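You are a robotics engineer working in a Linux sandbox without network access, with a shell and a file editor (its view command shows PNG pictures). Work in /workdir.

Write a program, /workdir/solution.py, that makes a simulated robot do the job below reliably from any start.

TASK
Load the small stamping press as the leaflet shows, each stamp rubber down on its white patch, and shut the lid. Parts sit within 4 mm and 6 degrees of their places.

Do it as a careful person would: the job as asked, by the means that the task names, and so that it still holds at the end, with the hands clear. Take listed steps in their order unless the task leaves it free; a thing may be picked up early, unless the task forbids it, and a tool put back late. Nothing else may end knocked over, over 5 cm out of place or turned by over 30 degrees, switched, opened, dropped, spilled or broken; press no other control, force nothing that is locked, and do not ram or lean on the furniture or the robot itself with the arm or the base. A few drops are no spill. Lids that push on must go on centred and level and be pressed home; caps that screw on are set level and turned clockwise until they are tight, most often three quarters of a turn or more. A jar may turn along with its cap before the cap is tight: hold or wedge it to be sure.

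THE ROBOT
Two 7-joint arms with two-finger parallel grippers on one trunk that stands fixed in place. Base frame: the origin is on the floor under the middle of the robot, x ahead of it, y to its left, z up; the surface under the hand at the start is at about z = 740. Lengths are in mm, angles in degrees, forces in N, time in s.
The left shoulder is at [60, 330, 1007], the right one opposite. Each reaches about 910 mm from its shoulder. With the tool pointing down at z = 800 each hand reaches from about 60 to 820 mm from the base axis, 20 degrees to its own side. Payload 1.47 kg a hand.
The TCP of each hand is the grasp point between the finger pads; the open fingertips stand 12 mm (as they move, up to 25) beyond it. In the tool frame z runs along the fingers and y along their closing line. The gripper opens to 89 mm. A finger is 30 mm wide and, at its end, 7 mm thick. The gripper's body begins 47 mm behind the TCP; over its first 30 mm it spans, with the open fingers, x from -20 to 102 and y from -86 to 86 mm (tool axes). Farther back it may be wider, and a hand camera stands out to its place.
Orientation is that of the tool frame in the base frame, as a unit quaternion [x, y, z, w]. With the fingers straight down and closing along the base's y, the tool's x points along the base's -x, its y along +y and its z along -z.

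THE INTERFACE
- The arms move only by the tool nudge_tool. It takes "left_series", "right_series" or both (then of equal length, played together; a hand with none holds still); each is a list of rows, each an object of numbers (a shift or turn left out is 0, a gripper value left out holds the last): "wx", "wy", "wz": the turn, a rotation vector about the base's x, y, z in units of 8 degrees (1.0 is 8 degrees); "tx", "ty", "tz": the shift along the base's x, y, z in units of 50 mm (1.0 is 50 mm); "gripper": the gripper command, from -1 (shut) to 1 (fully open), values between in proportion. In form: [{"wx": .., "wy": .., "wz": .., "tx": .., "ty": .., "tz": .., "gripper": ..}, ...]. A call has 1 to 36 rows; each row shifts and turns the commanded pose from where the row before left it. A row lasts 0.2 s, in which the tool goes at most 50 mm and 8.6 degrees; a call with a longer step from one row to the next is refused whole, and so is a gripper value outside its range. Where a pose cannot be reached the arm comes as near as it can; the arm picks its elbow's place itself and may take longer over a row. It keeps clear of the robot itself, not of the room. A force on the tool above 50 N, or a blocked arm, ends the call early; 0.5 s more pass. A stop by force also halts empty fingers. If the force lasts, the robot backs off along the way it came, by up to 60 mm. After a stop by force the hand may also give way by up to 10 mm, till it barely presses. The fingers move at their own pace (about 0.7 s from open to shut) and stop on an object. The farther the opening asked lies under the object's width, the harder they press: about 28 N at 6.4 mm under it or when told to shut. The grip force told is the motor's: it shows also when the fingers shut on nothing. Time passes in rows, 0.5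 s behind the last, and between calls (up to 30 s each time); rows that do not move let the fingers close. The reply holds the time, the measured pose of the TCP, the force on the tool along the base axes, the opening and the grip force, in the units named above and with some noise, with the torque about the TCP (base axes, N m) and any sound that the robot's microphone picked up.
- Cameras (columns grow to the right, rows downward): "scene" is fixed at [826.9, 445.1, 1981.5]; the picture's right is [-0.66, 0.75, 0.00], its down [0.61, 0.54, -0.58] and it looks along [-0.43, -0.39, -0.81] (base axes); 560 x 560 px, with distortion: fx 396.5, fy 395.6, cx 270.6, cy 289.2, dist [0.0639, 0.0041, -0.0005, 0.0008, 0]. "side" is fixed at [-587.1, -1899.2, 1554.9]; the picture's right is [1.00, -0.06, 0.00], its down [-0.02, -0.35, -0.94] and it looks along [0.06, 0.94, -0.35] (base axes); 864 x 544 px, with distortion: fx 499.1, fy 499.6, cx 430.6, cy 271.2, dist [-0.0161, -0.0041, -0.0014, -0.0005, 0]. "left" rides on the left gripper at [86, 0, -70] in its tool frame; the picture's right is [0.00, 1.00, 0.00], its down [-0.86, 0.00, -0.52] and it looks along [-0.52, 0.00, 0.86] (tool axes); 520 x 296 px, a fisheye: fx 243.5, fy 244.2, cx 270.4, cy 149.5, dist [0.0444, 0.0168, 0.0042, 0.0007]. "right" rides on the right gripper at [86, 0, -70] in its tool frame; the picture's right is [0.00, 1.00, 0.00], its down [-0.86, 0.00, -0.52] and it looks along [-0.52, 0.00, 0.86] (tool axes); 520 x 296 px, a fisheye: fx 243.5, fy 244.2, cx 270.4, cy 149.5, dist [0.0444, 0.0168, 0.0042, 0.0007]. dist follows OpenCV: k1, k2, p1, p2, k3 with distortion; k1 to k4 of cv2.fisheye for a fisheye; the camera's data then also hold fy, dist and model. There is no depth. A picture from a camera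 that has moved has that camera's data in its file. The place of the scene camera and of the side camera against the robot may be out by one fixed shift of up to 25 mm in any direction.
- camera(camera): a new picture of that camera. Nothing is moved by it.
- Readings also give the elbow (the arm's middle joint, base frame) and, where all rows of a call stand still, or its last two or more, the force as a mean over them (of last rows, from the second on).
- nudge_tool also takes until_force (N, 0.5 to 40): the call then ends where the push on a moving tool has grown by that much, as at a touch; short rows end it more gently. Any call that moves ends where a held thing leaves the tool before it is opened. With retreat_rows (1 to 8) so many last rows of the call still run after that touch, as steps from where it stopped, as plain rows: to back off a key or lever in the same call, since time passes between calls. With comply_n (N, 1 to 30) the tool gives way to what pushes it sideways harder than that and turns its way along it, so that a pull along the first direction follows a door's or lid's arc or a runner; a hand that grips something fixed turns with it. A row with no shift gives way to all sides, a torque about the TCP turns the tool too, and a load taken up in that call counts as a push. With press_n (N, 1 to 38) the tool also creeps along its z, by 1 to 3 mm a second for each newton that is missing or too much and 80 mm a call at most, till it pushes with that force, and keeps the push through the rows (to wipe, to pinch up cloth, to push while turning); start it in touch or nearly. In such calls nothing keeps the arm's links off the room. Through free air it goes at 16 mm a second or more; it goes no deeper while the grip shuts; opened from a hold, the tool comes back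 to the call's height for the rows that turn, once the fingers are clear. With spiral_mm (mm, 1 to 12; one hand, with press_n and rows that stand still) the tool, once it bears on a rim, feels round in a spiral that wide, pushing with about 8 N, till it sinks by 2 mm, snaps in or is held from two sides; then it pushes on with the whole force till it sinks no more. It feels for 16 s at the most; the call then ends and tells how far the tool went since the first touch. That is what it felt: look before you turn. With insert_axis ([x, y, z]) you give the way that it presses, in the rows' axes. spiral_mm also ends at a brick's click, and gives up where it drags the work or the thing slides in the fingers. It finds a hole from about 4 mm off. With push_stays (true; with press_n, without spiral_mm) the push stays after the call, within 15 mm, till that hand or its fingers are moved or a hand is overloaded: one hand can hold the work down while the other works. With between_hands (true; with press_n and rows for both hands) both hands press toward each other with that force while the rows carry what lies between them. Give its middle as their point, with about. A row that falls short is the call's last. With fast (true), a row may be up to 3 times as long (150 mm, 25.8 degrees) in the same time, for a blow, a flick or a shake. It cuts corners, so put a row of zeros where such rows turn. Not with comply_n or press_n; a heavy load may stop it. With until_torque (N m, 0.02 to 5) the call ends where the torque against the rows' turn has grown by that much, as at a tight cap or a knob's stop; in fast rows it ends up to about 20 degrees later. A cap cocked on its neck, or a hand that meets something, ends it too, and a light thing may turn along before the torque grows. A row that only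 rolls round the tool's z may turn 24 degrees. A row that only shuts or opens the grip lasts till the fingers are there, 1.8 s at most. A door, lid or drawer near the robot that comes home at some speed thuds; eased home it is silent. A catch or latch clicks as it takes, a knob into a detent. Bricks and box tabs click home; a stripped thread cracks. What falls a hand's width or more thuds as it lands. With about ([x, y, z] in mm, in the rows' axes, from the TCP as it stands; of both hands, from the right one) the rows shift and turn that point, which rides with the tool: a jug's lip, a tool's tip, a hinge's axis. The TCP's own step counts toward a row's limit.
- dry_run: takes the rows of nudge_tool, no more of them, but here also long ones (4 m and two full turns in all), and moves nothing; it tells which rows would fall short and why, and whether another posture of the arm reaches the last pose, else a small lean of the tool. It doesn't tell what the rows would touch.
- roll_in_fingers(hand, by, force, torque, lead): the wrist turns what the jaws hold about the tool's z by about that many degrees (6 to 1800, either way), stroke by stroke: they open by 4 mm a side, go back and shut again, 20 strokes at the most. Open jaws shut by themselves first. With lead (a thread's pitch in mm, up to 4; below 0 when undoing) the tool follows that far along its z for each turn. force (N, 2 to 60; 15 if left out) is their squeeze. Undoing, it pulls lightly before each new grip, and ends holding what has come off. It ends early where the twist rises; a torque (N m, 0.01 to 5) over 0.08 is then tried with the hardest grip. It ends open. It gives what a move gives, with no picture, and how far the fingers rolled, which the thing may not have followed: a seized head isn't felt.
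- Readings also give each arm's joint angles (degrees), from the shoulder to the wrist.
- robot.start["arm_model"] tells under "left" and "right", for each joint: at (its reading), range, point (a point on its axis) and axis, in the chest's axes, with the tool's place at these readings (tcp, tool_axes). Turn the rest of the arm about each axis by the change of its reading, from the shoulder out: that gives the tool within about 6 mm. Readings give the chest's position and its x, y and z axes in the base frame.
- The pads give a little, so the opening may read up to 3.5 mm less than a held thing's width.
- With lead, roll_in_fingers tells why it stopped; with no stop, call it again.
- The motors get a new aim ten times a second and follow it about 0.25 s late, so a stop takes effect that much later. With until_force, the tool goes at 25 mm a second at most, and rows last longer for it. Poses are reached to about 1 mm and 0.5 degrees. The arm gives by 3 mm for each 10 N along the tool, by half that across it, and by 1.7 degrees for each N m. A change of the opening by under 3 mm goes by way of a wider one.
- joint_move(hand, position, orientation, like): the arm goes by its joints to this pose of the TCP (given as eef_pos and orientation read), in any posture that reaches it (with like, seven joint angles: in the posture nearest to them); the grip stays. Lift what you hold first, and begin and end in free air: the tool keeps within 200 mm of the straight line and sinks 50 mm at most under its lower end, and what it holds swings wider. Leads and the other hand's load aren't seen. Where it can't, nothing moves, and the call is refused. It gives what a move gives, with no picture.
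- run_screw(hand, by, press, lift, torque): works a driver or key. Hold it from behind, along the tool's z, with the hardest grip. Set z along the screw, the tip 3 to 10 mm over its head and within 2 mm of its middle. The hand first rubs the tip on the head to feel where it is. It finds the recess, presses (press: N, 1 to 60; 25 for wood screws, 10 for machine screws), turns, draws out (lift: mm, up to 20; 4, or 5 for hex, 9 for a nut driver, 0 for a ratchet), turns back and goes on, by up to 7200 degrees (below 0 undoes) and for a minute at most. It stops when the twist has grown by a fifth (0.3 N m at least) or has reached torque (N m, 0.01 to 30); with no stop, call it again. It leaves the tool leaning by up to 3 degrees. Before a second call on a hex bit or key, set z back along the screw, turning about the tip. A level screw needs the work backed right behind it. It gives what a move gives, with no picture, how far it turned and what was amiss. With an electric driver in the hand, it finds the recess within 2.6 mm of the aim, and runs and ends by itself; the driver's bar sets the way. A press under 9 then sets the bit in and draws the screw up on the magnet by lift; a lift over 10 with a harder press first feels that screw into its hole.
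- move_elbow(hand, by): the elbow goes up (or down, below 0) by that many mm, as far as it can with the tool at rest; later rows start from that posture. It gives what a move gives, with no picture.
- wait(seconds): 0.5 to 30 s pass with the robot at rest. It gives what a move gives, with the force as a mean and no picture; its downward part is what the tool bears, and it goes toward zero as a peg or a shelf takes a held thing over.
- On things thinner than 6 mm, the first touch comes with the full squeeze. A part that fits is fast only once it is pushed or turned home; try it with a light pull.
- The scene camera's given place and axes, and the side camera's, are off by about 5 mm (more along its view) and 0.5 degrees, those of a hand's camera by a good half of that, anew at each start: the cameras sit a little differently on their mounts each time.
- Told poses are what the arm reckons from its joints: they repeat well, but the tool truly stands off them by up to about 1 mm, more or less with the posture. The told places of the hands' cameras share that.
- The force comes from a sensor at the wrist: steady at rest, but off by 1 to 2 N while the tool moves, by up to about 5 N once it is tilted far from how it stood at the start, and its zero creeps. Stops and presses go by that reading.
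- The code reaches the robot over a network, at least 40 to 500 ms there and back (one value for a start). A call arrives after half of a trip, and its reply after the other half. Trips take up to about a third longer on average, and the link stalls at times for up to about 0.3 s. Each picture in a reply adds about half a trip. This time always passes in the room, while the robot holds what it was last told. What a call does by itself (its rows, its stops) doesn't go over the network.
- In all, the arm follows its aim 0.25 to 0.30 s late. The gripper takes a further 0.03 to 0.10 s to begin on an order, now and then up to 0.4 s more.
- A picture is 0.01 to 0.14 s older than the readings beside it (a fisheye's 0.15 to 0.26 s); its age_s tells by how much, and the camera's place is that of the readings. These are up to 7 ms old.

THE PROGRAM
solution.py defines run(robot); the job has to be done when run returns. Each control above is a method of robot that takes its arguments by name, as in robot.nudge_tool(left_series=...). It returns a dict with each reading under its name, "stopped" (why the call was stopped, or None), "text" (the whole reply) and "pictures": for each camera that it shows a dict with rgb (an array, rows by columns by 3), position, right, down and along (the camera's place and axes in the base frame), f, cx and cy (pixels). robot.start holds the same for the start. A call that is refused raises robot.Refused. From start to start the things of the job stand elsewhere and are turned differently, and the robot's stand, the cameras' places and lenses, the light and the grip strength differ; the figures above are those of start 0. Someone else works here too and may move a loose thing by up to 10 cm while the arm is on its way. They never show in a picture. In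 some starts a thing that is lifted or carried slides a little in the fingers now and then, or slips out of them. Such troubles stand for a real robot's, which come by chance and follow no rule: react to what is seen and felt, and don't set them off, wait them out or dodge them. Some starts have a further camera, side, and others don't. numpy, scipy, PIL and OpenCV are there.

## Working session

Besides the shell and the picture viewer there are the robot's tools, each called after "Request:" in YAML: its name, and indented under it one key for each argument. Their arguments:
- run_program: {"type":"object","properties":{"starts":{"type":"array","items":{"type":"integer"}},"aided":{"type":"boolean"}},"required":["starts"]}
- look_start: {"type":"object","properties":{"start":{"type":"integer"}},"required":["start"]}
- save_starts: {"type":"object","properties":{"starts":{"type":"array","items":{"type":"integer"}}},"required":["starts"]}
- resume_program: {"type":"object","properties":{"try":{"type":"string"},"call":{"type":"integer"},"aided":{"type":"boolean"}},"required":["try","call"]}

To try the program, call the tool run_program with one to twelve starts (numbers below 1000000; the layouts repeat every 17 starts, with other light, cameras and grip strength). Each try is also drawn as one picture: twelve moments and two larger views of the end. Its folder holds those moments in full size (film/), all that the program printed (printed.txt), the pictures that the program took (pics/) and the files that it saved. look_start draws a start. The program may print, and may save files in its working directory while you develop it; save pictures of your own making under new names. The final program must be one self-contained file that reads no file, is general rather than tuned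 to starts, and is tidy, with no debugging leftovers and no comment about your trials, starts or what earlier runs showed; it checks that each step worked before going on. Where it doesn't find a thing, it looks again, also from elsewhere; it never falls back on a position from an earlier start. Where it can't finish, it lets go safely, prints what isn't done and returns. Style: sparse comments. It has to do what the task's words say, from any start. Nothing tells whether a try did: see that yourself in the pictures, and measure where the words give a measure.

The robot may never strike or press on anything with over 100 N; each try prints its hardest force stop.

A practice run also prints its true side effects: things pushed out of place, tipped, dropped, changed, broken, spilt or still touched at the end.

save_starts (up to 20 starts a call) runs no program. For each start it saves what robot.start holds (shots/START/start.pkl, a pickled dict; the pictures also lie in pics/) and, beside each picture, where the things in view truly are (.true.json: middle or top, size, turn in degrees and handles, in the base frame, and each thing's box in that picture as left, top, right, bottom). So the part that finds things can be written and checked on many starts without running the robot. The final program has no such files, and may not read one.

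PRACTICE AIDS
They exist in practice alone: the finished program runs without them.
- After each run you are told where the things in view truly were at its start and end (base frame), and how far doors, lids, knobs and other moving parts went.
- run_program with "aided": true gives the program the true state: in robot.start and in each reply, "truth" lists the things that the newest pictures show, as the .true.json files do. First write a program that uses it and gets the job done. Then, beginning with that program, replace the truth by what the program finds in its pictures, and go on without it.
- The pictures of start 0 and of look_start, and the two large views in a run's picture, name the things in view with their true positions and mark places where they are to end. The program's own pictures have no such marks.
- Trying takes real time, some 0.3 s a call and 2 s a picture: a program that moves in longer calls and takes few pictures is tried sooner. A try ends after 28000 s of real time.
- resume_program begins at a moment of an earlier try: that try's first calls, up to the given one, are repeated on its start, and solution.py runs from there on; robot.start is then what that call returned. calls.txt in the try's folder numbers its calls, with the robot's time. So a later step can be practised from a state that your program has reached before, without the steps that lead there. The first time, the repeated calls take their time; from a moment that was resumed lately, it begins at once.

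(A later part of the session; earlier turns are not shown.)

```bash
cd /workdir && cat dev/p3c.py && cat mk.sh final.sh
```

```text
# ---------------------------------------------------------------- the magnets and stamps

class Parts:
    def __init__(self, bench, lid):
        self.bench, self.lid = bench, lid
        self.known, self.placed, self.mistaken, self.last_seen = [], bench.placed, [], {}
        for view in bench.overview:
            if view.arm is bench.left:
                self.spot(view, view.onto(view.centre, TABLE), 320)
        self.board = np.median([part.pose.p for part in self.known if part.kind is not MAGNET] or [np.zeros(3)], 0)
        pointed = [part for part in self.known if part.kind in (HEART, BUTTERFLY)]
        if pointed:
            self.last_seen = dict.fromkeys(KINDS, max(pointed, key=lambda p: p.score).pose)
        for part in self.known:
            part.pose = self.as_before(part.kind, part.pose)
        TRACE("known", bench.left, [(p.kind.name[2:7], round(p.score, 2), *p.pose.p[:2].round().tolist()) for p in self.known])

    # what lies where

    def as_before(self, kind, pose):
        """Of the poses that look the same, the one that keeps a stamp's top side."""
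        return kind.like(pose, self.last_seen.get(kind, pose))

    def loose(self, kind=None):
        return [part for part in self.known if part not in self.placed.values() and kind in (None, part.kind)]

    def goal(self, place):
        return self.bench.press @ self.bench.card.toward(CORNERED, 0.5) @ place.pose

    def aside(self, place):
        """A magnet comes down this far beside its place, so as not to land on the card, and then slides up to it."""
        return self.bench.press.R @ np.abs(place.pose.R[:, 1]) * 3 * (place.kind is MAGNET)

    def in_well(self, point):
        return (np.abs(self.bench.press.inv @ point)[:2] < FRAME).all()

    def overlap(self, part):
        """How far the part reaches over the card's edge."""
        card = Box(self.bench.press @ self.bench.card + Z * CARD_TOP, (*CARD.half[:2], 20))
        return -card.distance(part.corners()).min()

    def from_lid(self, points):
        return np.min([Column(box.corners()).beside(points) for box in self.bench.lid_boxes(OPEN)], 0)

    def covered(self, part, margin=2.0):
        return not part.on_lid and self.from_lid(part.corners()).min() < margin

    def columns(self, without=None):
        """What the fingers have to keep clear of."""
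        press = self.bench.press
        boxes = [Box(press @ Pose.flat(*(side * (FRAME + WELL) / 2), RIM - 8), (*np.where(side, 8, FRAME), 8))
                 for side in np.r_[np.eye(2), -np.eye(2)]]
        boxes += [self.bench.room["tray"], *(self.bench.lid_boxes(OPEN) if self.bench.lid_angle == OPEN else ())]
        return [Column(thing.corners()) for thing in boxes + self.known if thing and thing is not without]

    def look_alike(self, kind, points):
        """Whether the points meet the leaflet's pictures, the napkins or the lid's teal tab."""
        tab = self.bench.lid_boxes(self.bench.lid_angle)[1] if kind is MAGNET else None
        boxes = self.bench.room["leaflet"], self.bench.room["tray"], tab
        return any(box.distance(points).min() < 2 for box in boxes if box)

    def spot(self, view, near, radius):
        """Notes the missing parts that the view shows."""
        near = np.r_[near[:2], TABLE + 8]
        for kind in dict.fromkeys(place.kind for place in PLACES if place not in self.placed):
            for score, pose in kind.spot(view, near, radius)[:10]:
                if self.look_alike(kind, np.linspace(pose.p + 4 * Z, view.camera().p, 150)):
                    continue
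                if any(k is kind and np.linalg.norm(pose.p - p) < 12 for k, p in self.mistaken):
                    continue
                rivals = [part for part in self.known if part.pose.gap(pose)[0] < 16]
                if all(score > part.score for part in rivals):
                    self.known = [part for part in self.known if part not in rivals]
                    self.known.append(Part(kind, self.as_before(kind, pose), score))
        for kind in KINDS:
            for part in sorted(self.loose(kind), key=lambda p: -p.score)[6 if kind is MAGNET else 2:]:
                self.known.remove(part)

    def look_around(self, point, turn=180):
        view = self.bench.look_over(point, turn, 260)
        if view is not None:
            self.spot(view, point, 230)
            TRACE("around", view.arm, point[:2], [(p.kind.name[2:7], round(p.score, 2), *p.pose.p[:2].round().tolist()) for p in self.loose() if p.score < 1])

    def close_views(self, part, turn):
        """Two pictures from either side of the part."""
        point, options = part.pose.p, []
        for rank, arm in enumerate(self.bench.arms_for(point)):
            for lean, flip in itertools.product((0, 20, 35), (0, 180)):
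                if not options or min(option[0] for option in options) > 2 * rank + lean / 20:
                    R = outward(arm, point, lean) @ rot(Z, part.pose.yaw + turn + flip) @ DOWN
                    tools = [Pose(point + R @ vec(-22, side, -75), R) for side in (-45, 45)]
                    tools = [tool + Z * max(0, RIM + 14 - (tool @ finger_points(89))[:, 2].min()) for tool in tools]
                    plan = arm.plan(tools, 89)
                    if plan:
                        options.append((plan[0] + 2 * rank + lean / 20, arm, plan[1], tools))
        if not options:
            return None
        _, arm, q, tools = min(options, key=lambda option: option[0])
        arm.travel(tools[0], q)
        first = arm.look()
        arm.follow(tools[1])
        return [first, arm.look()]

    def inspect(self, part):
        """Measures the part and its neighbours from close by; forgets what is not there."""
        for turn in (0, 50, -70):
            views, tray = self.close_views(part, turn), self.bench.room["tray"]
            if views and self.in_well(part.pose.p):
                self.bench.track_press(views[1])
            if views and tray and tray.distance(part.pose.p) < 50:
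                self.bench.room["tray"] = fit_tray(views, [tray.pose])
            found = views and locate(views, part.kind, part.pose, 30)
            TRACE("inspect", views and views[0].arm, part.kind.name, found and (found[0].p, round(found[0].yaw), found[0].R[2], round(found[1], 2)))
            if found:
                break
        if not found or self.look_alike(part.kind, found[0].p) or any(
                other.pose.gap(found[0])[0] < 6 for other in self.placed.values() if other is not part):
            self.known.remove(part)
            return False
        part.blocked = part.blocked if part.pose.gap(found[0])[0] < 5 else ()
        part.pose, part.score = levelled(found[0]), 1.0
        for other in self.loose():
            if other is not part and other.score < 1 and other.pose.gap(part.pose)[0] < 65:
                found = locate(views, other.kind, other.pose, 15)
                if found and found[0].gap(part.pose)[0] > 6:
                    other.pose, other.score = levelled(found[0]), 1.0
                elif other.score < 0.7:
                    self.known.remove(other)
        return True

    def find(self, place):
        """A loose part for that place, freshly measured; of those in the well, the nearest."""
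        def promise(part):
            away = part.pose.gap(self.goal(place))[0] if self.in_well(part.pose.p) else np.inf
            return part.score >= 0.65, not self.covered(part, 20), -away, part.score

        kind, rounds = place.kind, [self.bench.press.p]
        rounds += [vec(x, y, 0) for x, y in ((620, 220), (580, 430), (420, 280), (720, 60), (430, 20))]
        spots, self.mistaken = [*rounds, "lid", vec(740, 380, 0), vec(560, -220, 0), "again", *rounds], []
        for step in range(40):
            if self.loose(kind):
                part = max(self.loose(kind), key=promise)
                likely = part.score > 0.65
                if self.inspect(part):
                    return part
                self.mistaken.append((kind, part.pose.p))
                if likely:
                    self.look_around(part.pose.p)
            elif not spots:
                break
            elif not isinstance(spot := spots.pop(0), str):
                self.look_around(spot, 180 if step % 2 else 110)
            elif spot == "lid":
                self.uncover()
            else:
                self.mistaken = []
        raise Trouble(f"{kind.name} is not to be found")

    @cached_property
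    def bare(self):
        """The edge of the stamps' board hardly shows, so all around the stamps is left out."""
        points = plane((530, 150), (250, 350), 5, TABLE)
        off_board = np.linalg.norm(points - self.board, axis=-1) > 240
        return points[off_board & np.any([plain(view, points) for view in self.bench.overview], 0)]

    def clearings(self, near):
        """Free spots of the bench, the nearest first."""
        room = [Column(box.corners()) for box in self.bench.room.values() if box] + self.columns()
        gaps = [column.beside(self.bare) for column in room] + [self.from_lid(self.bare) - 10]
        spots = self.bare[np.min(gaps, 0) > 50]
        spots = spots[np.argsort(np.linalg.norm((spots - near)[:, :2], axis=1))]
        for _ in range(14):
            if len(spots):
                yield spots[0]
                spots = spots[np.linalg.norm(spots - spots[0], axis=1) > 70]

    # moving one part

    def plan(self, part, goals, grips=None):
        """The handiest way to bring the part to one of the goals, or None. The fingers swing wide as they let go."""
        columns, options, best = self.columns(part), [], (np.inf, None)
        around = [column for column in columns if not part.on_lid or column.top > part.pose.p[2] + 4]
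        for grip in grips or part.grips():
            fingers, take = finger_points(grip.width + 5), part.pose @ grip.tool
            spare = min([9] + [column.distance(take @ fingers) for column in around])
            risk = 15 * part.risk(take @ fingers)
            for goal in goals if spare > -0.5 else ():
                gap, swing = (min([9] + [column.distance(goal @ grip.tool @ points) for column in columns])
                              for points in (fingers, finger_points(grip.width + 14)))
                if gap > 0:
                    cost = (grip.cost + risk + max(0, 5 - spare) / 2 + max(0, 2 - gap) + max(0, 1 - swing)
                            + abs(part.pose.gap(goal)[1]) / 360)
                    opening = grip.width + 5 + np.clip(2 * spare - 3, 0, 0 if part.blocked else 4)
                    options.append((cost, grip, goal, opening))
        for cost, grip, goal, opening in sorted(options, key=lambda option: option[0]):
            if cost > best[0] - 0.3:
                break
            take, put, height = part.pose @ grip.tool, goal @ grip.tool, self.carry_height(part.pose.p, goal.p)
            for rank, arm in enumerate(self.bench.arms_for(part.pose.p)):
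                plan = arm.plan([take + Z * 40, take, *carried(take, put, grip, height), put, put + Z * 45], opening)
                if plan and cost + plan[0] + rank < best[0]:
                    best = cost + plan[0] + rank, Move(arm, plan[1], grip, goal, opening, height)
        return best[1]

    def carry_height(self, start, end):
        """As low as the way allows."""
        tall = [box for box in self.bench.room.values() if box and box.top > LID_TOP + 6]
        for height in (max(783, start[2] + 15), 835):
            way = np.linspace(np.r_[start[:2], height], np.r_[end[:2], height], 30)
            if all(d.min() >= min(42, d[0] - 2, d[-1] - 2) for d in (box.distance(way) for box in tall)):
                return height
        return 900

    @staticmethod
    def refit(view, part):
        """The part's pose in one picture, or None if it is not about where it was."""
        pose, share = fit_marks([view], part.pose, part.kind.marks, (4, 4, 0, 0, 0, 4), (5, 3, 2))
        TRACE("refit", view.arm, part.kind.name, share, *part.pose.gap(pose))
        return pose if share > 0.5 else None

    def pick(self, part, move):
        """Returns the tool's pose at the grip."""
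        arm, grip, take = move.arm, move.grip, part.pose @ move.grip.tool
        arm.grip(move.opening)
        arm.travel(take + Z * 40, move.q)
        view = arm.look()
        with_press = self.in_well(part.pose.p) and self.bench.track_press(view)
        pose = self.refit(view, part)
        part.doubted = not part.doubted and (pose is None or part.pose.gap(pose)[0] > 3.5)
        if part.doubted:
            raise Miss(f"{part.kind.name} is no longer there")
        if with_press and pose:
            take = pose @ grip.tool
        arm.follow(take + Z * 20, speed=60)
        arm.trim(take + Z * 20)
        if arm.follow(take + Z * 9, speed=12, guard=2) or arm.touch(-Z * 18, speed=5) is not None:
            floor = arm.pose.p[2] + part.kind.tip_gap - take.p[2]
        else:
            floor = 0.0
        TRACE("down", arm, floor, grip.width, move.opening, grip.cost)
        if floor < 4.5:
            take += Z * min(max(floor, -1.5), floor / 2 + 1)
            arm.follow(take, speed=15)
            if -4.5 < arm.grip(0) - grip.width < 2.5:
                arm.loaded = True
                TRACE("held", arm)
                return take
            arm.grip(move.opening)
        part.blocked += (take @ finger_points(move.opening),)
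        arm.follow(arm.aim + Z * 45, speed=60)
        raise Miss(f"the fingers got no hold of {part.kind.name}")

    def hold_check(self, part, move, stop):
        arm = move.arm
        if stop or arm.opening < move.grip.width - 5:
            TRACE("lost", arm, stop)
            last = arm.pose @ move.grip.tool.inv
            part.pose = Pose.flat(*last.p[:2], TABLE + 8, last.yaw)
            self.last_seen[part.kind], arm.loaded = part.pose, arm.opening >= move.grip.width - 5
            arm.let_go()
            raise Miss(f"{part.kind.name} slipped from the fingers")

    def release(self, part, arm):
        """Lets go from a little higher where the fingers' swing then passes over a neighbour."""
        swung = arm.pose @ finger_points(round(arm.opening) + 15)
        others = [Column(other.corners()) for other in self.placed.values()]
        rise = next((up for up in range(5) if all(other.distance(swung + Z * up) > 0.5 for other in others)), 0)
        TRACE("release", arm, part.kind.name, rise)
        if rise:
            arm.follow(arm.aim + Z * rise, speed=20)
        arm.grip(arm.opening + 5)
        arm.loaded = False
        arm.follow(arm.aim + Z * 12, speed=20)
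        arm.follow(arm.aim + Z * 38, speed=100)

    def leave(self, part, move, put, slide):
        """A magnet is pressed on as it slides, or it may cling askew or drag the grid sheet along."""
        arm = move.arm
        if slide:
            arm.bear_down(2.0)
            TRACE("pressed", arm, arm.pose.p - put.p, arm.force)
            arm.follow(put + Z * (arm.aim.p[2] - put.p[2]), speed=3, guard=3)
        TRACE("put", arm, arm.pose.p - put.p, arm.force)
        self.hold_check(part, move, None)
        part.pose, part.blocked = Pose(arm.pose.p, put.R) @ move.grip.tool.inv, ()
        self.last_seen[part.kind] = part.pose
        self.release(part, arm)

    def set_down(self, part, move, put, unsure, aside=0.0):
        """Lets the part go where it touches down. Returns False, still holding it, if it touches much too early."""
        arm = move.arm
        if arm.follow(put + aside + Z * unsure, speed=15, guard=2) and arm.opening > move.grip.width - 5:
            return False
        for force in (1.5, 2.5, 3.5):
            arm.touch(Z * (put.p[2] - 5 - arm.aim.p[2]), speed=3, force=force)
            if arm.pose.p[2] < put.p[2] + 1.2:
                break
        TRACE("landed", arm, arm.force)
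        self.leave(part, move, put, np.any(aside))
        return True

    def shift(self, part, move, aside=0.0):
        """Within the well, one picture places both the part and the press, so that its errors cancel.
        A magnet that is nearly there is slid, since it jolts the sheets each time that it snaps on."""
        arm, grip, in_press = move.arm, move.grip, self.in_well(move.goal.p)
        relative, brought = self.bench.press.inv @ move.goal, not self.in_well(part.pose.p)
        take, put = self.pick(part, move), move.goal @ grip.tool
        if np.any(aside) and np.abs(part.pose.gap(move.goal)).max() < 10 and self.overlap(part) < 1.8:
            self.leave(part, move, self.bench.press @ relative @ grip.tool, slide=True)
            part.pose.p[2] = move.goal.p[2]
            return
        lifted, hover = carried(take, put, grip, move.height)
        self.hold_check(part, move, arm.follow(take + Z * 8, speed=20, guard=15))
        self.hold_check(part, move, arm.follow(lifted, hover, speed=120))
        free = True
        if in_press:
            if brought:
                free = self.bench.track_press(arm.look()) and move.goal.gap(self.bench.press @ relative)[0] < 15
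            TRACE("hover", arm, free)
            put = self.bench.press @ relative @ grip.tool
        if free:
            self.hold_check(part, move, arm.follow(put + aside + Z * 20, speed=40))
            arm.trim(put + aside + Z * 20)
            if self.set_down(part, move, put, 6 if in_press else 14, aside):
                part.pose.p[2] = move.goal.p[2] if in_press else part.pose.p[2]
                return
        self.hold_check(part, move, arm.follow(hover, lifted, speed=120))
        if not self.set_down(part, move, take, 6):
            arm.let_go()
        self.bench.see_press()
        raise Miss(f"the place for {part.kind.name} was not free")

    # moving parts out of awkward places

    def set_aside(self, part, near, suits=lambda moved: True):
        for spot in self.clearings(near):
            lying = rot(Z, part.pose.yaw) @ rot(X, 90 * np.sign(part.pose.R[2, 1]) * part.on_side)
            goals = [Pose(spot + Z * (6 if part.on_side else 4), rot(Z, turn) @ lying) for turn in (0, 90, -90)]
            move = self.plan(part, goals, part.grips(by_the_end=True))
            if move and suits(move.goal):
                self.shift(part, move)
                return True
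        return False

    def topple(self, part):
        """Tips a magnet that lies on its side so far that it falls flat when let go."""
        side = np.sign(part.pose.R[2, 1])
        for spot in self.clearings(part.pose.p):
            goals = [Pose(spot + Z * 7.5, rot(Z, yaw) @ rot(X, side * 35)) for yaw in range(0, 360, 45)]
            move = not part.blocked and self.plan(part, goals, [part.grip(90 + 90 * side, 0, -10)])
            if move:
                self.shift(part, move)
                part.pose = Pose.flat(*part.pose.p[:2], part.pose.p[2] - 3.5, part.pose.yaw)
                return True
        return self.set_aside(part, vec(480, 250, 0))

    def drag(self, part):
        """Draws a magnet that cannot be gripped nearer and away from what hems it in."""
        def freedom(shift):
            corners = part.corners() + shift
            gaps = [box.distance(corners).min() for box in self.bench.room.values() if box]
            gaps += [column.beside(corners).min() for column in self.columns(part)]
            return min(60, *gaps) - np.linalg.norm(corners[0] - self.bench.arms_for(corners[0])[0].chain.shoulder) / 2

        shift, press = max((rot(Z, turn) @ X * 35 for turn in range(0, 360, 30)), key=freedom), self.bench.press
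        self.bench.slide(press.inv @ part.pose.p, part.corners()[:, 2].max(), press.R.T @ shift)
        part.pose += shift

    def uncover(self):
        """Moves away what lies under the open lid."""
        hidden = [part.pose.p for part in self.loose() if self.covered(part, 30)]
        point = np.mean(hidden or [self.bench.lid_boxes(OPEN)[1].pose.p], 0)
        with suppress(Miss), self.lid.raised(point):
            self.mistaken = []
            self.look_around(point)
            self.look_around(self.bench.lid_frame(OPEN) @ (0.75 * TAB), 150)
            for _ in range(10):
                hidden = [part for part in self.loose() if self.covered(part, 30)]
                if not hidden:
                    break
                part = max(hidden, key=lambda p: (-len(p.blocked), p.score))
                with suppress(Miss):
                    if self.inspect(part) and self.covered(part, 30) and not self.set_aside(part, part.pose.p):
                        self.known.remove(part)
                        self.mistaken.append((part.kind, part.pose.p))

    # the places

    def sits(self, part, place, within):
        """Measured both from the card and from the press."""
        goals = [self.bench.press @ card @ place.pose for card in (self.bench.card, CORNERED)]
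        distance, turn = np.abs([goal.gap(part.kind.like(part.pose, goal)) for goal in goals]).max(0)
        overlap = self.overlap(part) if part.kind is MAGNET else 0
        TRACE("sits", None, part.kind.name, distance, turn, part.pose.p[2] - place.pose.p[2], overlap)
        return (distance < within and turn < 1.5 * within and overlap < 1.8
                and not part.tilted and abs(part.pose.p[2] - place.pose.p[2]) < 3)

    def check(self, view, part, place, within):
        """Looks from close by unless the one picture leaves room to spare."""
        pose = self.refit(view, part)
        part.pose = pose or part.pose
        if pose and self.sits(part, place, within - 0.6):
            return True
        return self.inspect(part) and self.sits(part, place, within)

    def fill(self, place):
        for attempt in range(12):
            try:
                part = self.find(place)
                turns = (0, 180) if place.kind is MAGNET else (0,)
                goals = [self.goal(place) @ Pose.flat(0, 0, 0, turn) for turn in turns]
                awkward = self.covered(part) or part.on_side or part.tilted or part.blocked
                move = not awkward and self.plan(part, goals)
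                if move:
                    self.shift(part, move, self.aside(place))
                    view = move.arm.look()
                    self.bench.track_press(view)
                    if self.check(view, part, place, min(2.7 + 0.15 * attempt, 3.3)):
                        self.placed[place] = part
                        return
                elif not self.covered(part) and (self.topple(part) if part.on_side else self.relay(part, goals)):
                    continue
                elif self.covered(part, 30):
                    self.uncover()
                elif part.kind is MAGNET:
                    self.drag(part)
            except Miss:
                TRACE("miss", None, str(sys.exc_info()[1]))
                continue
        raise Trouble(f"{place.kind.name} cannot be brought to its place")

    def relay(self, part, goals):
        """Puts the part where it can be gripped anew, perhaps by the other hand."""
        def suits(pose):
            known, self.known = self.known, [other for other in self.known if other is not part]
            move, self.known = self.plan(Part(part.kind, pose), goals), known
            return move is not None

        return self.set_aside(part, vec(460, (part.pose.p[1] + goals[0].p[1]) / 2, 0), suits)

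    def load(self, places):
        for within in (3.0, 3.2, 3.4, 3.7):
            for place in places:
                if place not in self.placed:
                    self.fill(place)
            view = self.bench.see_card()
            for place, part in list(self.placed.items()):
                if not self.check(view, part, place, within):
                    del self.placed[place]
            if len(self.placed) == len(places):
                return
        raise Trouble("the parts do not stay in their places")


def run(robot):
    bench = Bench(robot)
    lid = Lid(bench)
    steps = ["opening the lid", "foam pad", "grid sheet", "card", "magnets", "stamps", "shutting the lid"]
    TRACE("start", bench)
    try:
        bench.survey()
        sheets = Sheets(bench)
        lid.turn_to(OPEN)
        steps.pop(0)
        for sheet in (PAD, GRID, CARD):
            sheets.load(sheet)
            steps.pop(0)
        parts = Parts(bench, lid)
        parts.load(PLACES[:4])
        sheets.corner_card(2.2)
        steps.pop(0)
        parts.load(PLACES)
        steps.pop(0)
        lid.turn_to(0.0)
        print("The press is loaded and shut.")
    except (Trouble, robot.Refused) as trouble:
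        print(f"Not done: {', '.join(steps)} ({trouble}).")
    for arm in (bench.left, bench.right):
        with suppress(Trouble, robot.Refused):
            arm.let_go()
cd /workdir; cat dev/p1.py dev/p2a.py dev/p2.py dev/p2c.py dev/p2d.py dev/p2e.py dev/p3*.py "$@" > solution.py; python3 -m pyflakes solution.py 2>/dev/null | head; python3 -c "import ast;ast.parse(open('solution.py').read())"
cd /workdir; cat dev/p1.py dev/p2a.py dev/p2.py dev/p2c.py dev/p2d.py dev/p2e.py dev/p3*.py | grep -v '^ *TRACE(' > solution.py; python3 -c "import ast;ast.parse(open('solution.py').read())"; wc -l solution.py
```

```bash
cd /workdir && cat dev/p1.py && cat dev/p2e.py
```

```text
"""Loads the small stamping press as its leaflet shows and shuts the lid.

Lengths are in mm and angles in degrees. The press frame has its origin in the middle of the well,
x toward the hinge and the red dot at (-x, -y); heights are always those of the base frame.
"""
import itertools
from contextlib import contextmanager, suppress
from dataclasses import dataclass
from functools import cache, cached_property

import cv2
import numpy as np
from scipy import ndimage
from scipy.optimize import least_squares
from scipy.spatial import ConvexHull
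from scipy.spatial.transform import Rotation

X, Y, Z = np.eye(3)
DOWN = np.diag([-1.0, 1.0, -1.0])
TABLE = 740.0
CAMERA_AT, WRIST = np.array([86.0, 0.0, -70.0]), np.array([0.0, 0.0, -247.0])


class Trouble(Exception):
    """A step that could not be carried out."""


class Miss(Trouble):
    """A try that failed and may be repeated after a new look."""


# ---------------------------------------------------------------- geometry

def vec(*values):
    return np.array(values, float)


def unit(v):
    return np.asarray(v, float) / np.linalg.norm(v)


def rot(axis, degrees):
    return cv2.Rodrigues(np.asarray(axis, float) * np.radians(degrees))[0]


def turn_of(R):
    return np.degrees(Rotation.from_matrix(R).as_rotvec())


def wrap(angle, period=360.0):
    return (angle + period / 2) % period - period / 2


def heading(v):
    return float(np.degrees(np.arctan2(v[1], v[0])))


def cos(degrees):
    return np.cos(np.radians(degrees))


def sin(degrees):
    return np.sin(np.radians(degrees))


@dataclass
class Pose:
    p: np.ndarray
    R: np.ndarray

    @staticmethod
    def flat(x, y, z=0.0, yaw=0.0):
        return Pose(vec(x, y, z), rot(Z, yaw))

    def __matmul__(self, other):
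        if isinstance(other, Pose):
            return Pose(self.p + self.R @ other.p, self.R @ other.R)
        return np.asarray(other, float) @ self.R.T + self.p

    def __add__(self, shift):
        return Pose(self.p + shift, self.R)

    @property
    def inv(self):
        return Pose(-self.R.T @ self.p, self.R.T)

    @property
    def yaw(self):
        return heading(self.R[:, 0])

    def toward(self, other, share):
        turn = turn_of(other.R @ self.R.T)
        return Pose(self.p + share * (other.p - self.p), rot(turn, share) @ self.R)

    def gap(self, other):
        """Horizontal distance and turn about the vertical from here to the other pose."""
        return float(np.linalg.norm((other.p - self.p)[:2])), float(wrap(other.yaw - self.yaw))


@dataclass
class Box:
    pose: Pose
    half: tuple

    def distance(self, points):
        d = np.abs(self.pose.inv @ points) - self.half
        return np.linalg.norm(np.maximum(d, 0), axis=-1) + np.minimum(d.max(-1), 0)

    def corners(self):
        return self.pose @ (np.array(list(itertools.product((-1, 1), repeat=3))) * self.half)

    @cached_property
    def top(self):
        return self.corners()[:, 2].max()


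# ---------------------------------------------------------------- the arms

def tip_reach(opening):
    """How far the fingertips stand beyond the TCP."""
    return float(np.sqrt(55.0 ** 2 - (opening / 2 - 8.5) ** 2) - 29.5)


def hand_spheres(opening):
    knuckle = [(0, s * (44 + 0.38 * opening), -42 - 0.25 * opening, 10) for s in (-1, 1)]
    return np.array(knuckle + [(0, -25, -72, 30), (0, 25, -72, 30), (0, -14, -120, 38), (0, 14, -120, 38),
                               (-42, 0, -100, 24), (0, 0, -175, 46), (0, 0, -235, 50), (88, 0, -82, 22)], float)


def finger_spheres(opening):
    return np.array([(x, s * (opening / 2 + 5), z, 9) for x in (-8, 8) for s in (-1, 1)
                     for z in (-12, tip_reach(opening) - 8)], float)


def rows_between(a, b, count):
    step = np.r_[(b.p - a.p) / 50, turn_of(b.R @ a.R.T) / 8] / count
    return [dict(zip(("tx", "ty", "tz", "wx", "wy", "wz"), step.tolist()))] * count


def emptied(reply):
    """Whether the call was stopped because something left the fingers, which may be told a call late."""
    return "left the tool" in (reply["stopped"] or "")


class Chain:
    """Kinematics of one arm."""

    def __init__(self, model, chest):
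        self.at = np.array(model["at"])
        self.range = np.array(model["range"])
        self.points = chest @ np.array(model["point"])
        self.axes = np.array([unit(chest.R @ a) for a in model["axis"]])
        self.tool = chest @ Pose(np.array(model["tcp"]),
                                 Rotation.from_matrix(np.array(model["tool_axes"]).T).as_matrix())
        self.shoulder = self.points[0]

    def forward(self, q):
        R, t, points, axes = np.eye(3), np.zeros(3), np.empty((7, 3)), np.empty((7, 3))
        for i, turn in enumerate(self.axes * np.radians(q - self.at)[:, None]):
            points[i], axes[i] = R @ self.points[i] + t, R @ self.axes[i]
            R = R @ cv2.Rodrigues(turn)[0]
            t = points[i] - R @ self.points[i]
        return Pose(t, R) @ self.tool, points, axes

    def inverse(self, goal, q, fixed=None):
        q = np.array(q, float)
        for _ in range(30):
            tool, points, axes = self.forward(q)
            error = np.r_[(goal.p - tool.p) / 300, cv2.Rodrigues(goal.R @ tool.R.T)[0].ravel()]
            if np.abs(error).max() < 2e-3:
                return q
            J = np.r_[np.cross(axes, tool.p - points).T / 300, axes.T]
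            if fixed is not None:
                J[:, fixed] = 0
            error *= min(1.0, 0.5 / np.linalg.norm(error))
            q += np.degrees(J.T @ np.linalg.solve(J @ J.T + 2e-3 * np.eye(6), error))
        return None

    def postures(self, goal):
        """Joint angles that reach the goal, the elbow highest first."""
        wrist = goal @ WRIST - self.shoulder
        if np.linalg.norm(wrist) > 725:
            return
        sense = np.sign(self.axes[0, 2])
        q = vec(sense * heading(wrist), np.linalg.norm(wrist) / 7 - 58, 0, 195 - np.linalg.norm(wrist) / 5, 0, 70, 0)
        tool, _, axes = self.forward(q)
        q[6] = turn_of(goal.R @ tool.R.T) @ axes[6]
        middle = self.inverse(goal, q, fixed=2)
        last = {s: q if middle is None else middle for s in (-1, 0, 1)}
        for swivel in (0, 20, -20, 40, -40, 60, -60, 80, -80):
            seed = last[np.sign(swivel)].copy()
            seed[0] -= (swivel - seed[2]) * cos(seed[1])
            seed[2] = swivel
            found = self.inverse(goal, seed, fixed=2)
            if found is not None:
                last[np.sign(swivel)] = found
                yield np.r_[found[:6], wrap(found[6])]

    def slack(self, q):
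        """Degrees to the nearest joint limit or to the stretched elbow."""
        return float(min((q - self.range[:, 0]).min(), (self.range[:, 1] - q).min(), q[3] - 32))

    def spheres(self, q, hand):
        """The elbow's housing stands out along its axis, and the forearm's own axis passes the elbow by."""
        tool, points, axes = self.forward(q)
        shoulder, elbow, wrist = points[[0, 3, 5]]
        bend = wrist + 0.65 * axes[4] * ((elbow - wrist) @ axes[4])
        upper = [np.r_[shoulder + s * (elbow - shoulder), 72] for s in (0.3, 0.65, 1.0)]
        fore = [np.r_[elbow + s * (wrist - elbow), 62] for s in (0.25, 0.5, 0.75, 1.0)]
        housing = [np.r_[middle + side * out * axes[3], radius] for side in (-1, 1)
                   for middle, out, radius in ((elbow, 52, 55), ((elbow + bend) / 2, 40, 50), (bend, 15, 48))]
        return np.r_[upper, fore, housing, np.c_[tool @ hand[:, :3], hand[:, 3]]]


class Arm:
    def __init__(self, robot, side, state, room):
        self.robot, self.side, self.state, self.room = robot, side, state, room
        chest = Pose(np.array(state["chest position"]), np.array(state["chest axes"]).T)
        self.chain = Chain(state["arm_model"][side], chest)
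        self.aim = self.pose
        self.mount, self.gain = np.zeros(6), np.ones(3)
        self.other = None
        self.settled, self.parked, self.busy, self.loaded = True, False, False, False
        self.rest = Pose(vec(260, 390 if side == "left" else -390, 1080), rot(Z, 180) @ DOWN)
        self.rest_q = next(self.chain.postures(self.rest))

    def _read(self, name):
        return np.array(self.state[f"{self.side}_{name}"], float)

    @property
    def pose(self):
        return Pose(self._read("eef_pos"), Rotation.from_quat(self._read("orientation")).as_matrix())

    @property
    def q(self):
        return self._read("joint angles")

    @property
    def force(self):
        return self._read("ft_force")

    @property
    def opening(self):
        return float(self._read("opening"))

    def _call(self, control, **arguments):
        reply = getattr(self.robot, control)(**arguments)
        self.state.update(reply)
        return reply

    # planning

    def body(self, q=None):
        return self.chain.spheres(self.q if q is None else q, hand_spheres(self.opening))

    def room_for(self, q, hand, beside):
        """The arm's distances from the spheres beside it, from the table and from each thing of the room."""
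        own = self.chain.spheres(q, hand)
        apart = np.linalg.norm(own[:, None, :3] - beside[:, :3], axis=2) - own[:, 3:] - beside[:, 3]
        return vec(apart.min() - 10, (own[:, 2] - own[:, 3]).min() - TABLE,
                   *((box.distance(own[:, :3]) - own[:, 3]).min() for box in self.room.values() if box))

    def plan(self, poses, opening, beside=None):
        """The best first posture for following the poses, as (cost, first joint angles, last ones), or None."""
        if max(np.linalg.norm(pose @ WRIST - self.chain.shoulder) for pose in poses) > 725:
            return None
        if beside is None:
            beside = self.other.body(None if self.other.busy else self.other.rest_q)
        path = [poses[0]]
        for a, b in zip(poses, poses[1:]):
            n = int(max(np.linalg.norm(b.p - a.p) / 80, np.linalg.norm(turn_of(b.R @ a.R.T)) / 40)) + 1
            path += [a.toward(b, (i + 1) / n) for i in range(n)]
        hand, best = hand_spheres(opening), None
        for box in filter(None, self.room.values()):
            spheres = np.r_[hand, finger_spheres(opening) - (0, 0, 0, 5)] if box.top > TABLE + 40 else hand
            if (box.distance(np.array([pose @ spheres[:, :3] for pose in path])) - spheres[:, 3]).min() < 5:
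                return None
        for first in self.chain.postures(poses[0]):
            q, slack, room = first, 90.0, 90.0
            for pose in path:
                q = self.chain.inverse(pose, q)
                if q is None:
                    break
                slack, room = min(slack, self.chain.slack(q)), min(room, *self.room_for(q, hand, beside))
                if slack < 4 or room < 5:
                    break
            else:
                cost = abs(first[2]) / 40 + max(0, 22 - slack) / 5 + max(0, 25 - room) / 10
                if best is None or cost < best[0]:
                    best = cost, first, q
            if best is not None and best[0] <= abs(first[2]) / 40 + 0.5:
                break
        return best

    def _way_is_free(self, way, hand):
        def lowest(q):
            spheres = self.chain.spheres(q, hand)
            return (spheres[:, 2] - spheres[:, 3]).min()

        beside, ends = self.other.body(), (way[0], way[-1])
        least = np.min([self.room_for(q, hand, beside) - 2 for q in ends], 0).clip(max=15)
        for a, b in zip(way, way[1:]):
            floor = min(TABLE + 45, lowest(a) - 2, lowest(b) - 2)
            for share in np.linspace(0, 1, int(np.abs(b - a).max() / 6) + 3)[1:]:
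                q = a + share * (b - a)
                if lowest(q) < floor or (self.room_for(q, hand, beside) < least).any():
                    return False
        return True

    def _raised(self, q, rise):
        tool = self.chain.forward(q)[0]
        out = (tool.p - self.chain.shoulder) * (1, 1, 0)
        raised = self.chain.inverse(tool + (Z * rise - unit(out) * 0.6 * rise * (np.linalg.norm(out) > 480)), q)
        return raised if raised is not None and self.chain.slack(raised) > 1 else None

    def _ways(self, q):
        """Lists of postures to pass through on the way to q, the simplest first."""
        for rises in sorted(itertools.product((0, 50, 120, 200), repeat=2), key=sum):
            vias = [self._raised(end, rise) for end, rise in zip((self.q, q), rises) if rise]
            if all(via is not None for via in vias):
                yield vias
        lifts = [via for via in (self._raised(end, 50) for end in (self.q, q)) if via is not None]
        noise = np.random.default_rng(0)
        for i in range(120):
            via = self.q + noise.uniform(0.2, 0.8) * (q - self.q) + noise.normal(0, 10 + i / 4, 7)
            if self.chain.slack(via) > 8:
                yield [via]
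                yield lifts[:1] + [via] + lifts[1:]

    # moving

    def travel(self, goal, q, load=()):
        """Goes through free air to the goal, in the posture q. The load is given as spheres in the tool frame."""
        if goal is not self.rest and not self.other.busy:
            self.other.park()
        hand = np.vstack([hand_spheres(self.opening), finger_spheres(self.opening), *load])
        for vias in self._ways(q):
            if self._way_is_free([self.q] + vias + [q], hand):
                try:
                    for via in vias:
                        self._joint_move(self.chain.forward(via)[0], via)
                    self._joint_move(goal, q)
                    return
                except self.robot.Refused:
                    continue
        raise Trouble(f"the {self.side} arm finds no free way")

    def park(self):
        if not self.parked:
            self.travel(self.rest, self.rest_q)
            self.parked = True

    def _joint_move(self, goal, q):
        for _ in range(2):
            reply = self._call("joint_move", hand=self.side, position=goal.p.tolist(),
                               orientation=Rotation.from_matrix(goal.R).as_quat().tolist(), like=q.tolist())
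            if not emptied(reply):
                break
        self.aim, self.settled, self.parked = self.pose if reply["stopped"] else goal, False, False
        if reply["stopped"]:
            raise Trouble(f"the {self.side} arm was stopped on its way: {reply['stopped']}")

    def reach(self, *choices):
        """Goes to the first of the poses that can be reached and opens the fingers out of the camera's way."""
        for goal in choices:
            plan = self.plan([goal], 89)
            if plan is not None:
                self.travel(goal, plan[1])
                if self.opening < 85:
                    self.grip(89)
                return True
        return False

    def follow(self, *poses, speed=150.0, guard=None):
        """Moves the tool straight through the poses. Returns why it was stopped, or None."""
        rows = []
        for a, b in zip((self.aim,) + poses, poses):
            count = max(np.linalg.norm(b.p - a.p) / (0.2 * speed), np.linalg.norm(turn_of(b.R @ a.R.T)) / 8)
            rows += rows_between(a, b, int(count) + 1)
        extra = {} if guard is None else {"until_force": guard}
        self.settled = self.parked = False
        for i in range(0, len(rows), 36):
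            reply = self._call("nudge_tool", **{f"{self.side}_series": rows[i:i + 36]}, **extra)
            if reply["stopped"]:
                self.aim = self.pose
                if emptied(reply) and not self.loaded and len(poses) == 1:
                    return self.follow(*poses, speed=speed, guard=guard)
                return reply["stopped"]
        self.aim = poses[-1] if np.linalg.norm(poses[-1].p - self.pose.p) < 4 else self.pose
        return None

    def wipe(self, goal, force):
        """Keeps pressing down with that force on the way to the goal."""
        count = min(int(np.abs(self.aim.gap(goal)).max() / 1.5) + 1, 24)
        rows = rows_between(self.aim, self.aim, 8) + rows_between(self.aim, goal, count) + rows_between(goal, goal, 4)
        self._call("nudge_tool", **{f"{self.side}_series": rows}, press_n=force, insert_axis=[0, 0, -1])
        self.aim = self.pose

    def trim(self, goal, within=0.5):
        """Takes out what the last move left over."""
        for _ in range(3):
            now = self.pose
            turn = goal.R @ now.R.T
            if np.linalg.norm(goal.p - now.p) < within and np.linalg.norm(turn_of(turn)) < 0.3:
                break
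            self.follow(Pose(self.aim.p + 0.8 * (goal.p - now.p), rot(turn_of(turn), 0.8) @ self.aim.R), speed=30)
            self.aim = goal

    def touch(self, shift, speed=6.0, force=2.0):
        """Feels its way along the shift. Returns how far it got before a touch, or None."""
        start = self.aim
        return (self.pose.p - start.p) @ unit(shift) if self.follow(start + shift, speed=speed, guard=force) else None

    def bear_down(self, force):
        """Sinks in small steps until it presses that hard, and stays there."""
        calm = self.force[2]
        for _ in range(4):
            self.follow(self.aim + Z * -0.8, speed=10)
            if self.force[2] > calm + force:
                break

    def grip(self, opening):
        self._call("nudge_tool", **{f"{self.side}_series": [{"gripper": float(np.clip(opening / 44.5 - 1, -1, 1))}]})
        return self.opening

    def let_go(self):
        """Sets down whatever is held and rises."""
        if self.loaded:
            self.touch(Z * (TABLE - self.aim.p[2]), speed=25, force=3)
            self.grip(self.opening + 8)
        self.loaded = self.busy = False
        if self.aim.p[2] < TABLE + 150:
            self.follow(self.aim + Z * 60, speed=25, guard=8)

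    def look(self):
        if not self.settled:
            self._call("wait", seconds=0.5)
            self.settled = True
        picture = self._call("camera", camera=self.side)["pictures"][self.side]
        return View(picture, self, self.pose, self.opening)


# ---------------------------------------------------------------- pictures

class View:
    """One picture of a hand camera, placed with the arm's measured camera mount."""

    def __init__(self, picture, arm, tool, opening):
        self.rgb = np.ascontiguousarray(picture["rgb"]).astype(np.float32)
        self.arm, self.tool, self.opening = arm, tool, opening
        axes = np.array([picture["right"], picture["down"], picture["along"]], float).T
        self.told = Pose(tool @ CAMERA_AT, Rotation.from_matrix(axes).as_matrix())
        self.focal = vec(picture["f"], picture.get("fy", picture["f"]))
        self.centre = vec(picture["cx"], picture["cy"])
        self.dist = np.array(picture["dist"], float)

    def camera(self, mount=None):
        mount = self.arm.mount if mount is None else mount
        return self.told @ Pose(mount[:3], rot(mount[3:], 1))

    def project(self, points, mount=None):
        q = self.camera(mount).inv @ points
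        r = np.hypot(q[..., 0], q[..., 1]) + 1e-9
        t = np.minimum(np.arctan2(r, q[..., 2]), 1.5)
        return q[..., :2] * (t * np.polyval(np.r_[self.dist[::-1], 1], t * t) / r)[..., None] * self.focal + self.centre


# ---------------------------------------------------------------- where the small parts go and how they are held

CARD_TOP, CORNERED = 750.3, Pose.flat(*(CARD.half[:2] - WELL))
HINGE, LID_TOP, OPEN, RAISED = vec(96, 0, 759), 766.0, 178.0, 45.0
TAB, TAB_HALF = vec(-194, 0, 2.8), (7, 24, 4)


@dataclass(eq=False)
class Place:
    """Where a part belongs, measured from the middle of the card."""
    kind: Kind
    pose: Pose


PLACES = [Place(kind, Pose.flat(x, y, CARD_TOP + (3 if kind is MAGNET else 4), yaw)) for kind, x, y, yaw in (
    (MAGNET, -26, 87, 0), (MAGNET, 29, 87, 0), (MAGNET, 63, 45, 90), (MAGNET, 63, -45, 90),
    (STAR, 31.3, 3.7, 0), (BUTTERFLY, 29.4, 55.3, -15), (DAISY, -21.8, 42.4, 0),
    (GREETING, 2.2, -58.3, 0), (LEAF, -35.2, -15.9, 20), (HEART, -0.9, -16.3, 0))]
KINDS = list(dict.fromkeys(place.kind for place in PLACES))


class Column:
    """The room in and under a convex body."""

    def __init__(self, corners):
        self.sides, self.top = ConvexHull(corners[:, :2]).equations, corners[:, 2].max()

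    def beside(self, points):
        return (points[..., :2] @ self.sides[:, :2].T + self.sides[:, 2]).max(-1)

    def distance(self, points):
        return np.maximum(self.beside(points), points[..., 2] - self.top).min()


@cache
def finger_points(opening):
    rings = [(x, y * thick, up) for up, thick in ((0, 7), (5, 7), (11, 13), (18, 13), (30, 16))
             for x in range(-15, 16, 3) for y in (0, 0.5, 1)]
    return np.array([(x, s * (opening / 2 + y), tip_reach(opening) - up) for x, y, up in rings for s in (-1, 1)])


def lowest_corner(R, opening):
    """The point between the fingertips' lowest corners, in the tool frame."""
    return np.r_[-np.sign(R[2, :2].round(1)) * (15, opening / 2 + 7), tip_reach(opening)]


@dataclass
class Grip:
    tool: Pose
    width: float
    cost: float


@dataclass(eq=False)
class Part:
    kind: Kind
    pose: Pose
    score: float = 1.0
    blocked: tuple = ()
    doubted: bool = False

    @property
    def on_side(self):
        return abs(self.pose.R[2, 1]) > 0.7

    @property
    def on_lid(self):
        return self.pose.p[2] > RIM + 2

    @property
    def tilted(self):
        return np.abs(self.pose.R[2]).max() < cos(3)

    def corners(self, pose=None):
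        return (pose or self.pose) @ np.array([(*xy, z) for xy in self.kind.shape for z in (-4, 4)])

    def grip(self, closing, lean=0.0, offset=0.0):
        """The fingers close along that direction, lean about it and end a little above the part's foot."""
        resting = Pose(np.zeros(3), rot(X, 90 * np.sign(self.pose.R[2, 1]) * self.on_side))
        corners, level = self.corners(resting), rot(Z, closing - 90)
        R, span = level @ rot(Y, lean) @ DOWN, corners @ level[:, 1]
        corner = lowest_corner(R, np.ptp(span))
        p = level @ vec(offset, (span.max() + span.min()) / 2, 0) - R @ (corner * (min(1, abs(lean) / 35), 1, 1))
        p[2] = corners[:, 2].min() + self.kind.tip_gap - R[2] @ corner
        usual = closing % 180 in ((90,) if self.kind is MAGNET else self.kind.grips)
        cost = abs(lean) / 12 + abs(offset) / 9 + (0 if usual else 2)
        return Grip(resting.inv @ Pose(p, R), round(np.ptp(span)), cost)

    def grips(self, by_the_end=False):
        def ways(closing):
            length = np.ptp(self.corners(Pose.flat(0, 0, 0, -closing))[:, 1])
            others = [(0, 9), (15, 0), (30, 0), (42, 0)]
            if by_the_end:
                others += [(0, length / 2 + 8), (0, length / 4 + 9), (30, length / 2 - 5), (30, 5 - length / 2)]
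            return [(0, 0)] + [(s * lean, s * offset) for lean, offset in others for s in (-1, 1)]

        closings = {*self.kind.grips, 0} if by_the_end else self.kind.grips
        return [self.grip(closing + turn, *way) for closing in closings for turn in (0, 180) for way in ways(closing)]

    def risk(self, fingers):
        """How likely fingers at those points are stopped by an unseen straight step that stopped the earlier ones."""
        def stopped(points):
            low = points[points[:, 2] < self.corners()[:, 2].min() + 9]
            beyond = (low @ sides).max(0, initial=-np.inf) - (self.corners() @ sides).max(0)
            return ramp(beyond - np.arange(0, 18, 1.5)[:, None], -1.5, 1)

        if not self.blocked:
            return 0.0
        sides = np.array([rot(Z, turn) @ X for turn in range(0, 360, 10)]).T
        weight = np.prod([stopped(points) + 0.003 for points in self.blocked], 0)
        return (weight * stopped(fingers)).sum() / weight.sum()


@dataclass
class Move:
    arm: Arm
    q: np.ndarray
    grip: Grip
    goal: Pose
    opening: float
    height: float


def carried(take, put, grip, height):
    """Tool poses for a carry with the part's middle at that height."""
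    return [tool + Z * (height - (tool @ grip.tool.inv).p[2]) for tool in (take, put)]


def levelled(pose):
    """Takes a slight tilt for an error of measurement."""
    up = pose.R[:, np.abs(pose.R[2]).argmax()]
    axis = np.cross(up * np.sign(up[2]), Z)
    return pose if np.linalg.norm(axis) > sin(7) else Pose(pose.p, rot(axis, np.degrees(1)) @ pose.R)


def plain(view, points):
    """Where a level grid of 5 mm shows nothing but bare table, mat or board for 45 mm around."""
    looks = cv2.GaussianBlur(np.dstack([view.hue, 0.3 * view.logs.mean(2)]), (0, 0), 1.5)
    values, seen = view.sample(points, looks)
    disc = cv2.getStructuringElement(cv2.MORPH_ELLIPSE, (19, 19))
    even = (cv2.morphologyEx(values, cv2.MORPH_GRADIENT, disc) < 0.14).all(-1)
    return even & (cv2.erode(np.uint8(seen), disc) > 0) & (view.sample(points, grey(view))[0] < 0.5)
```

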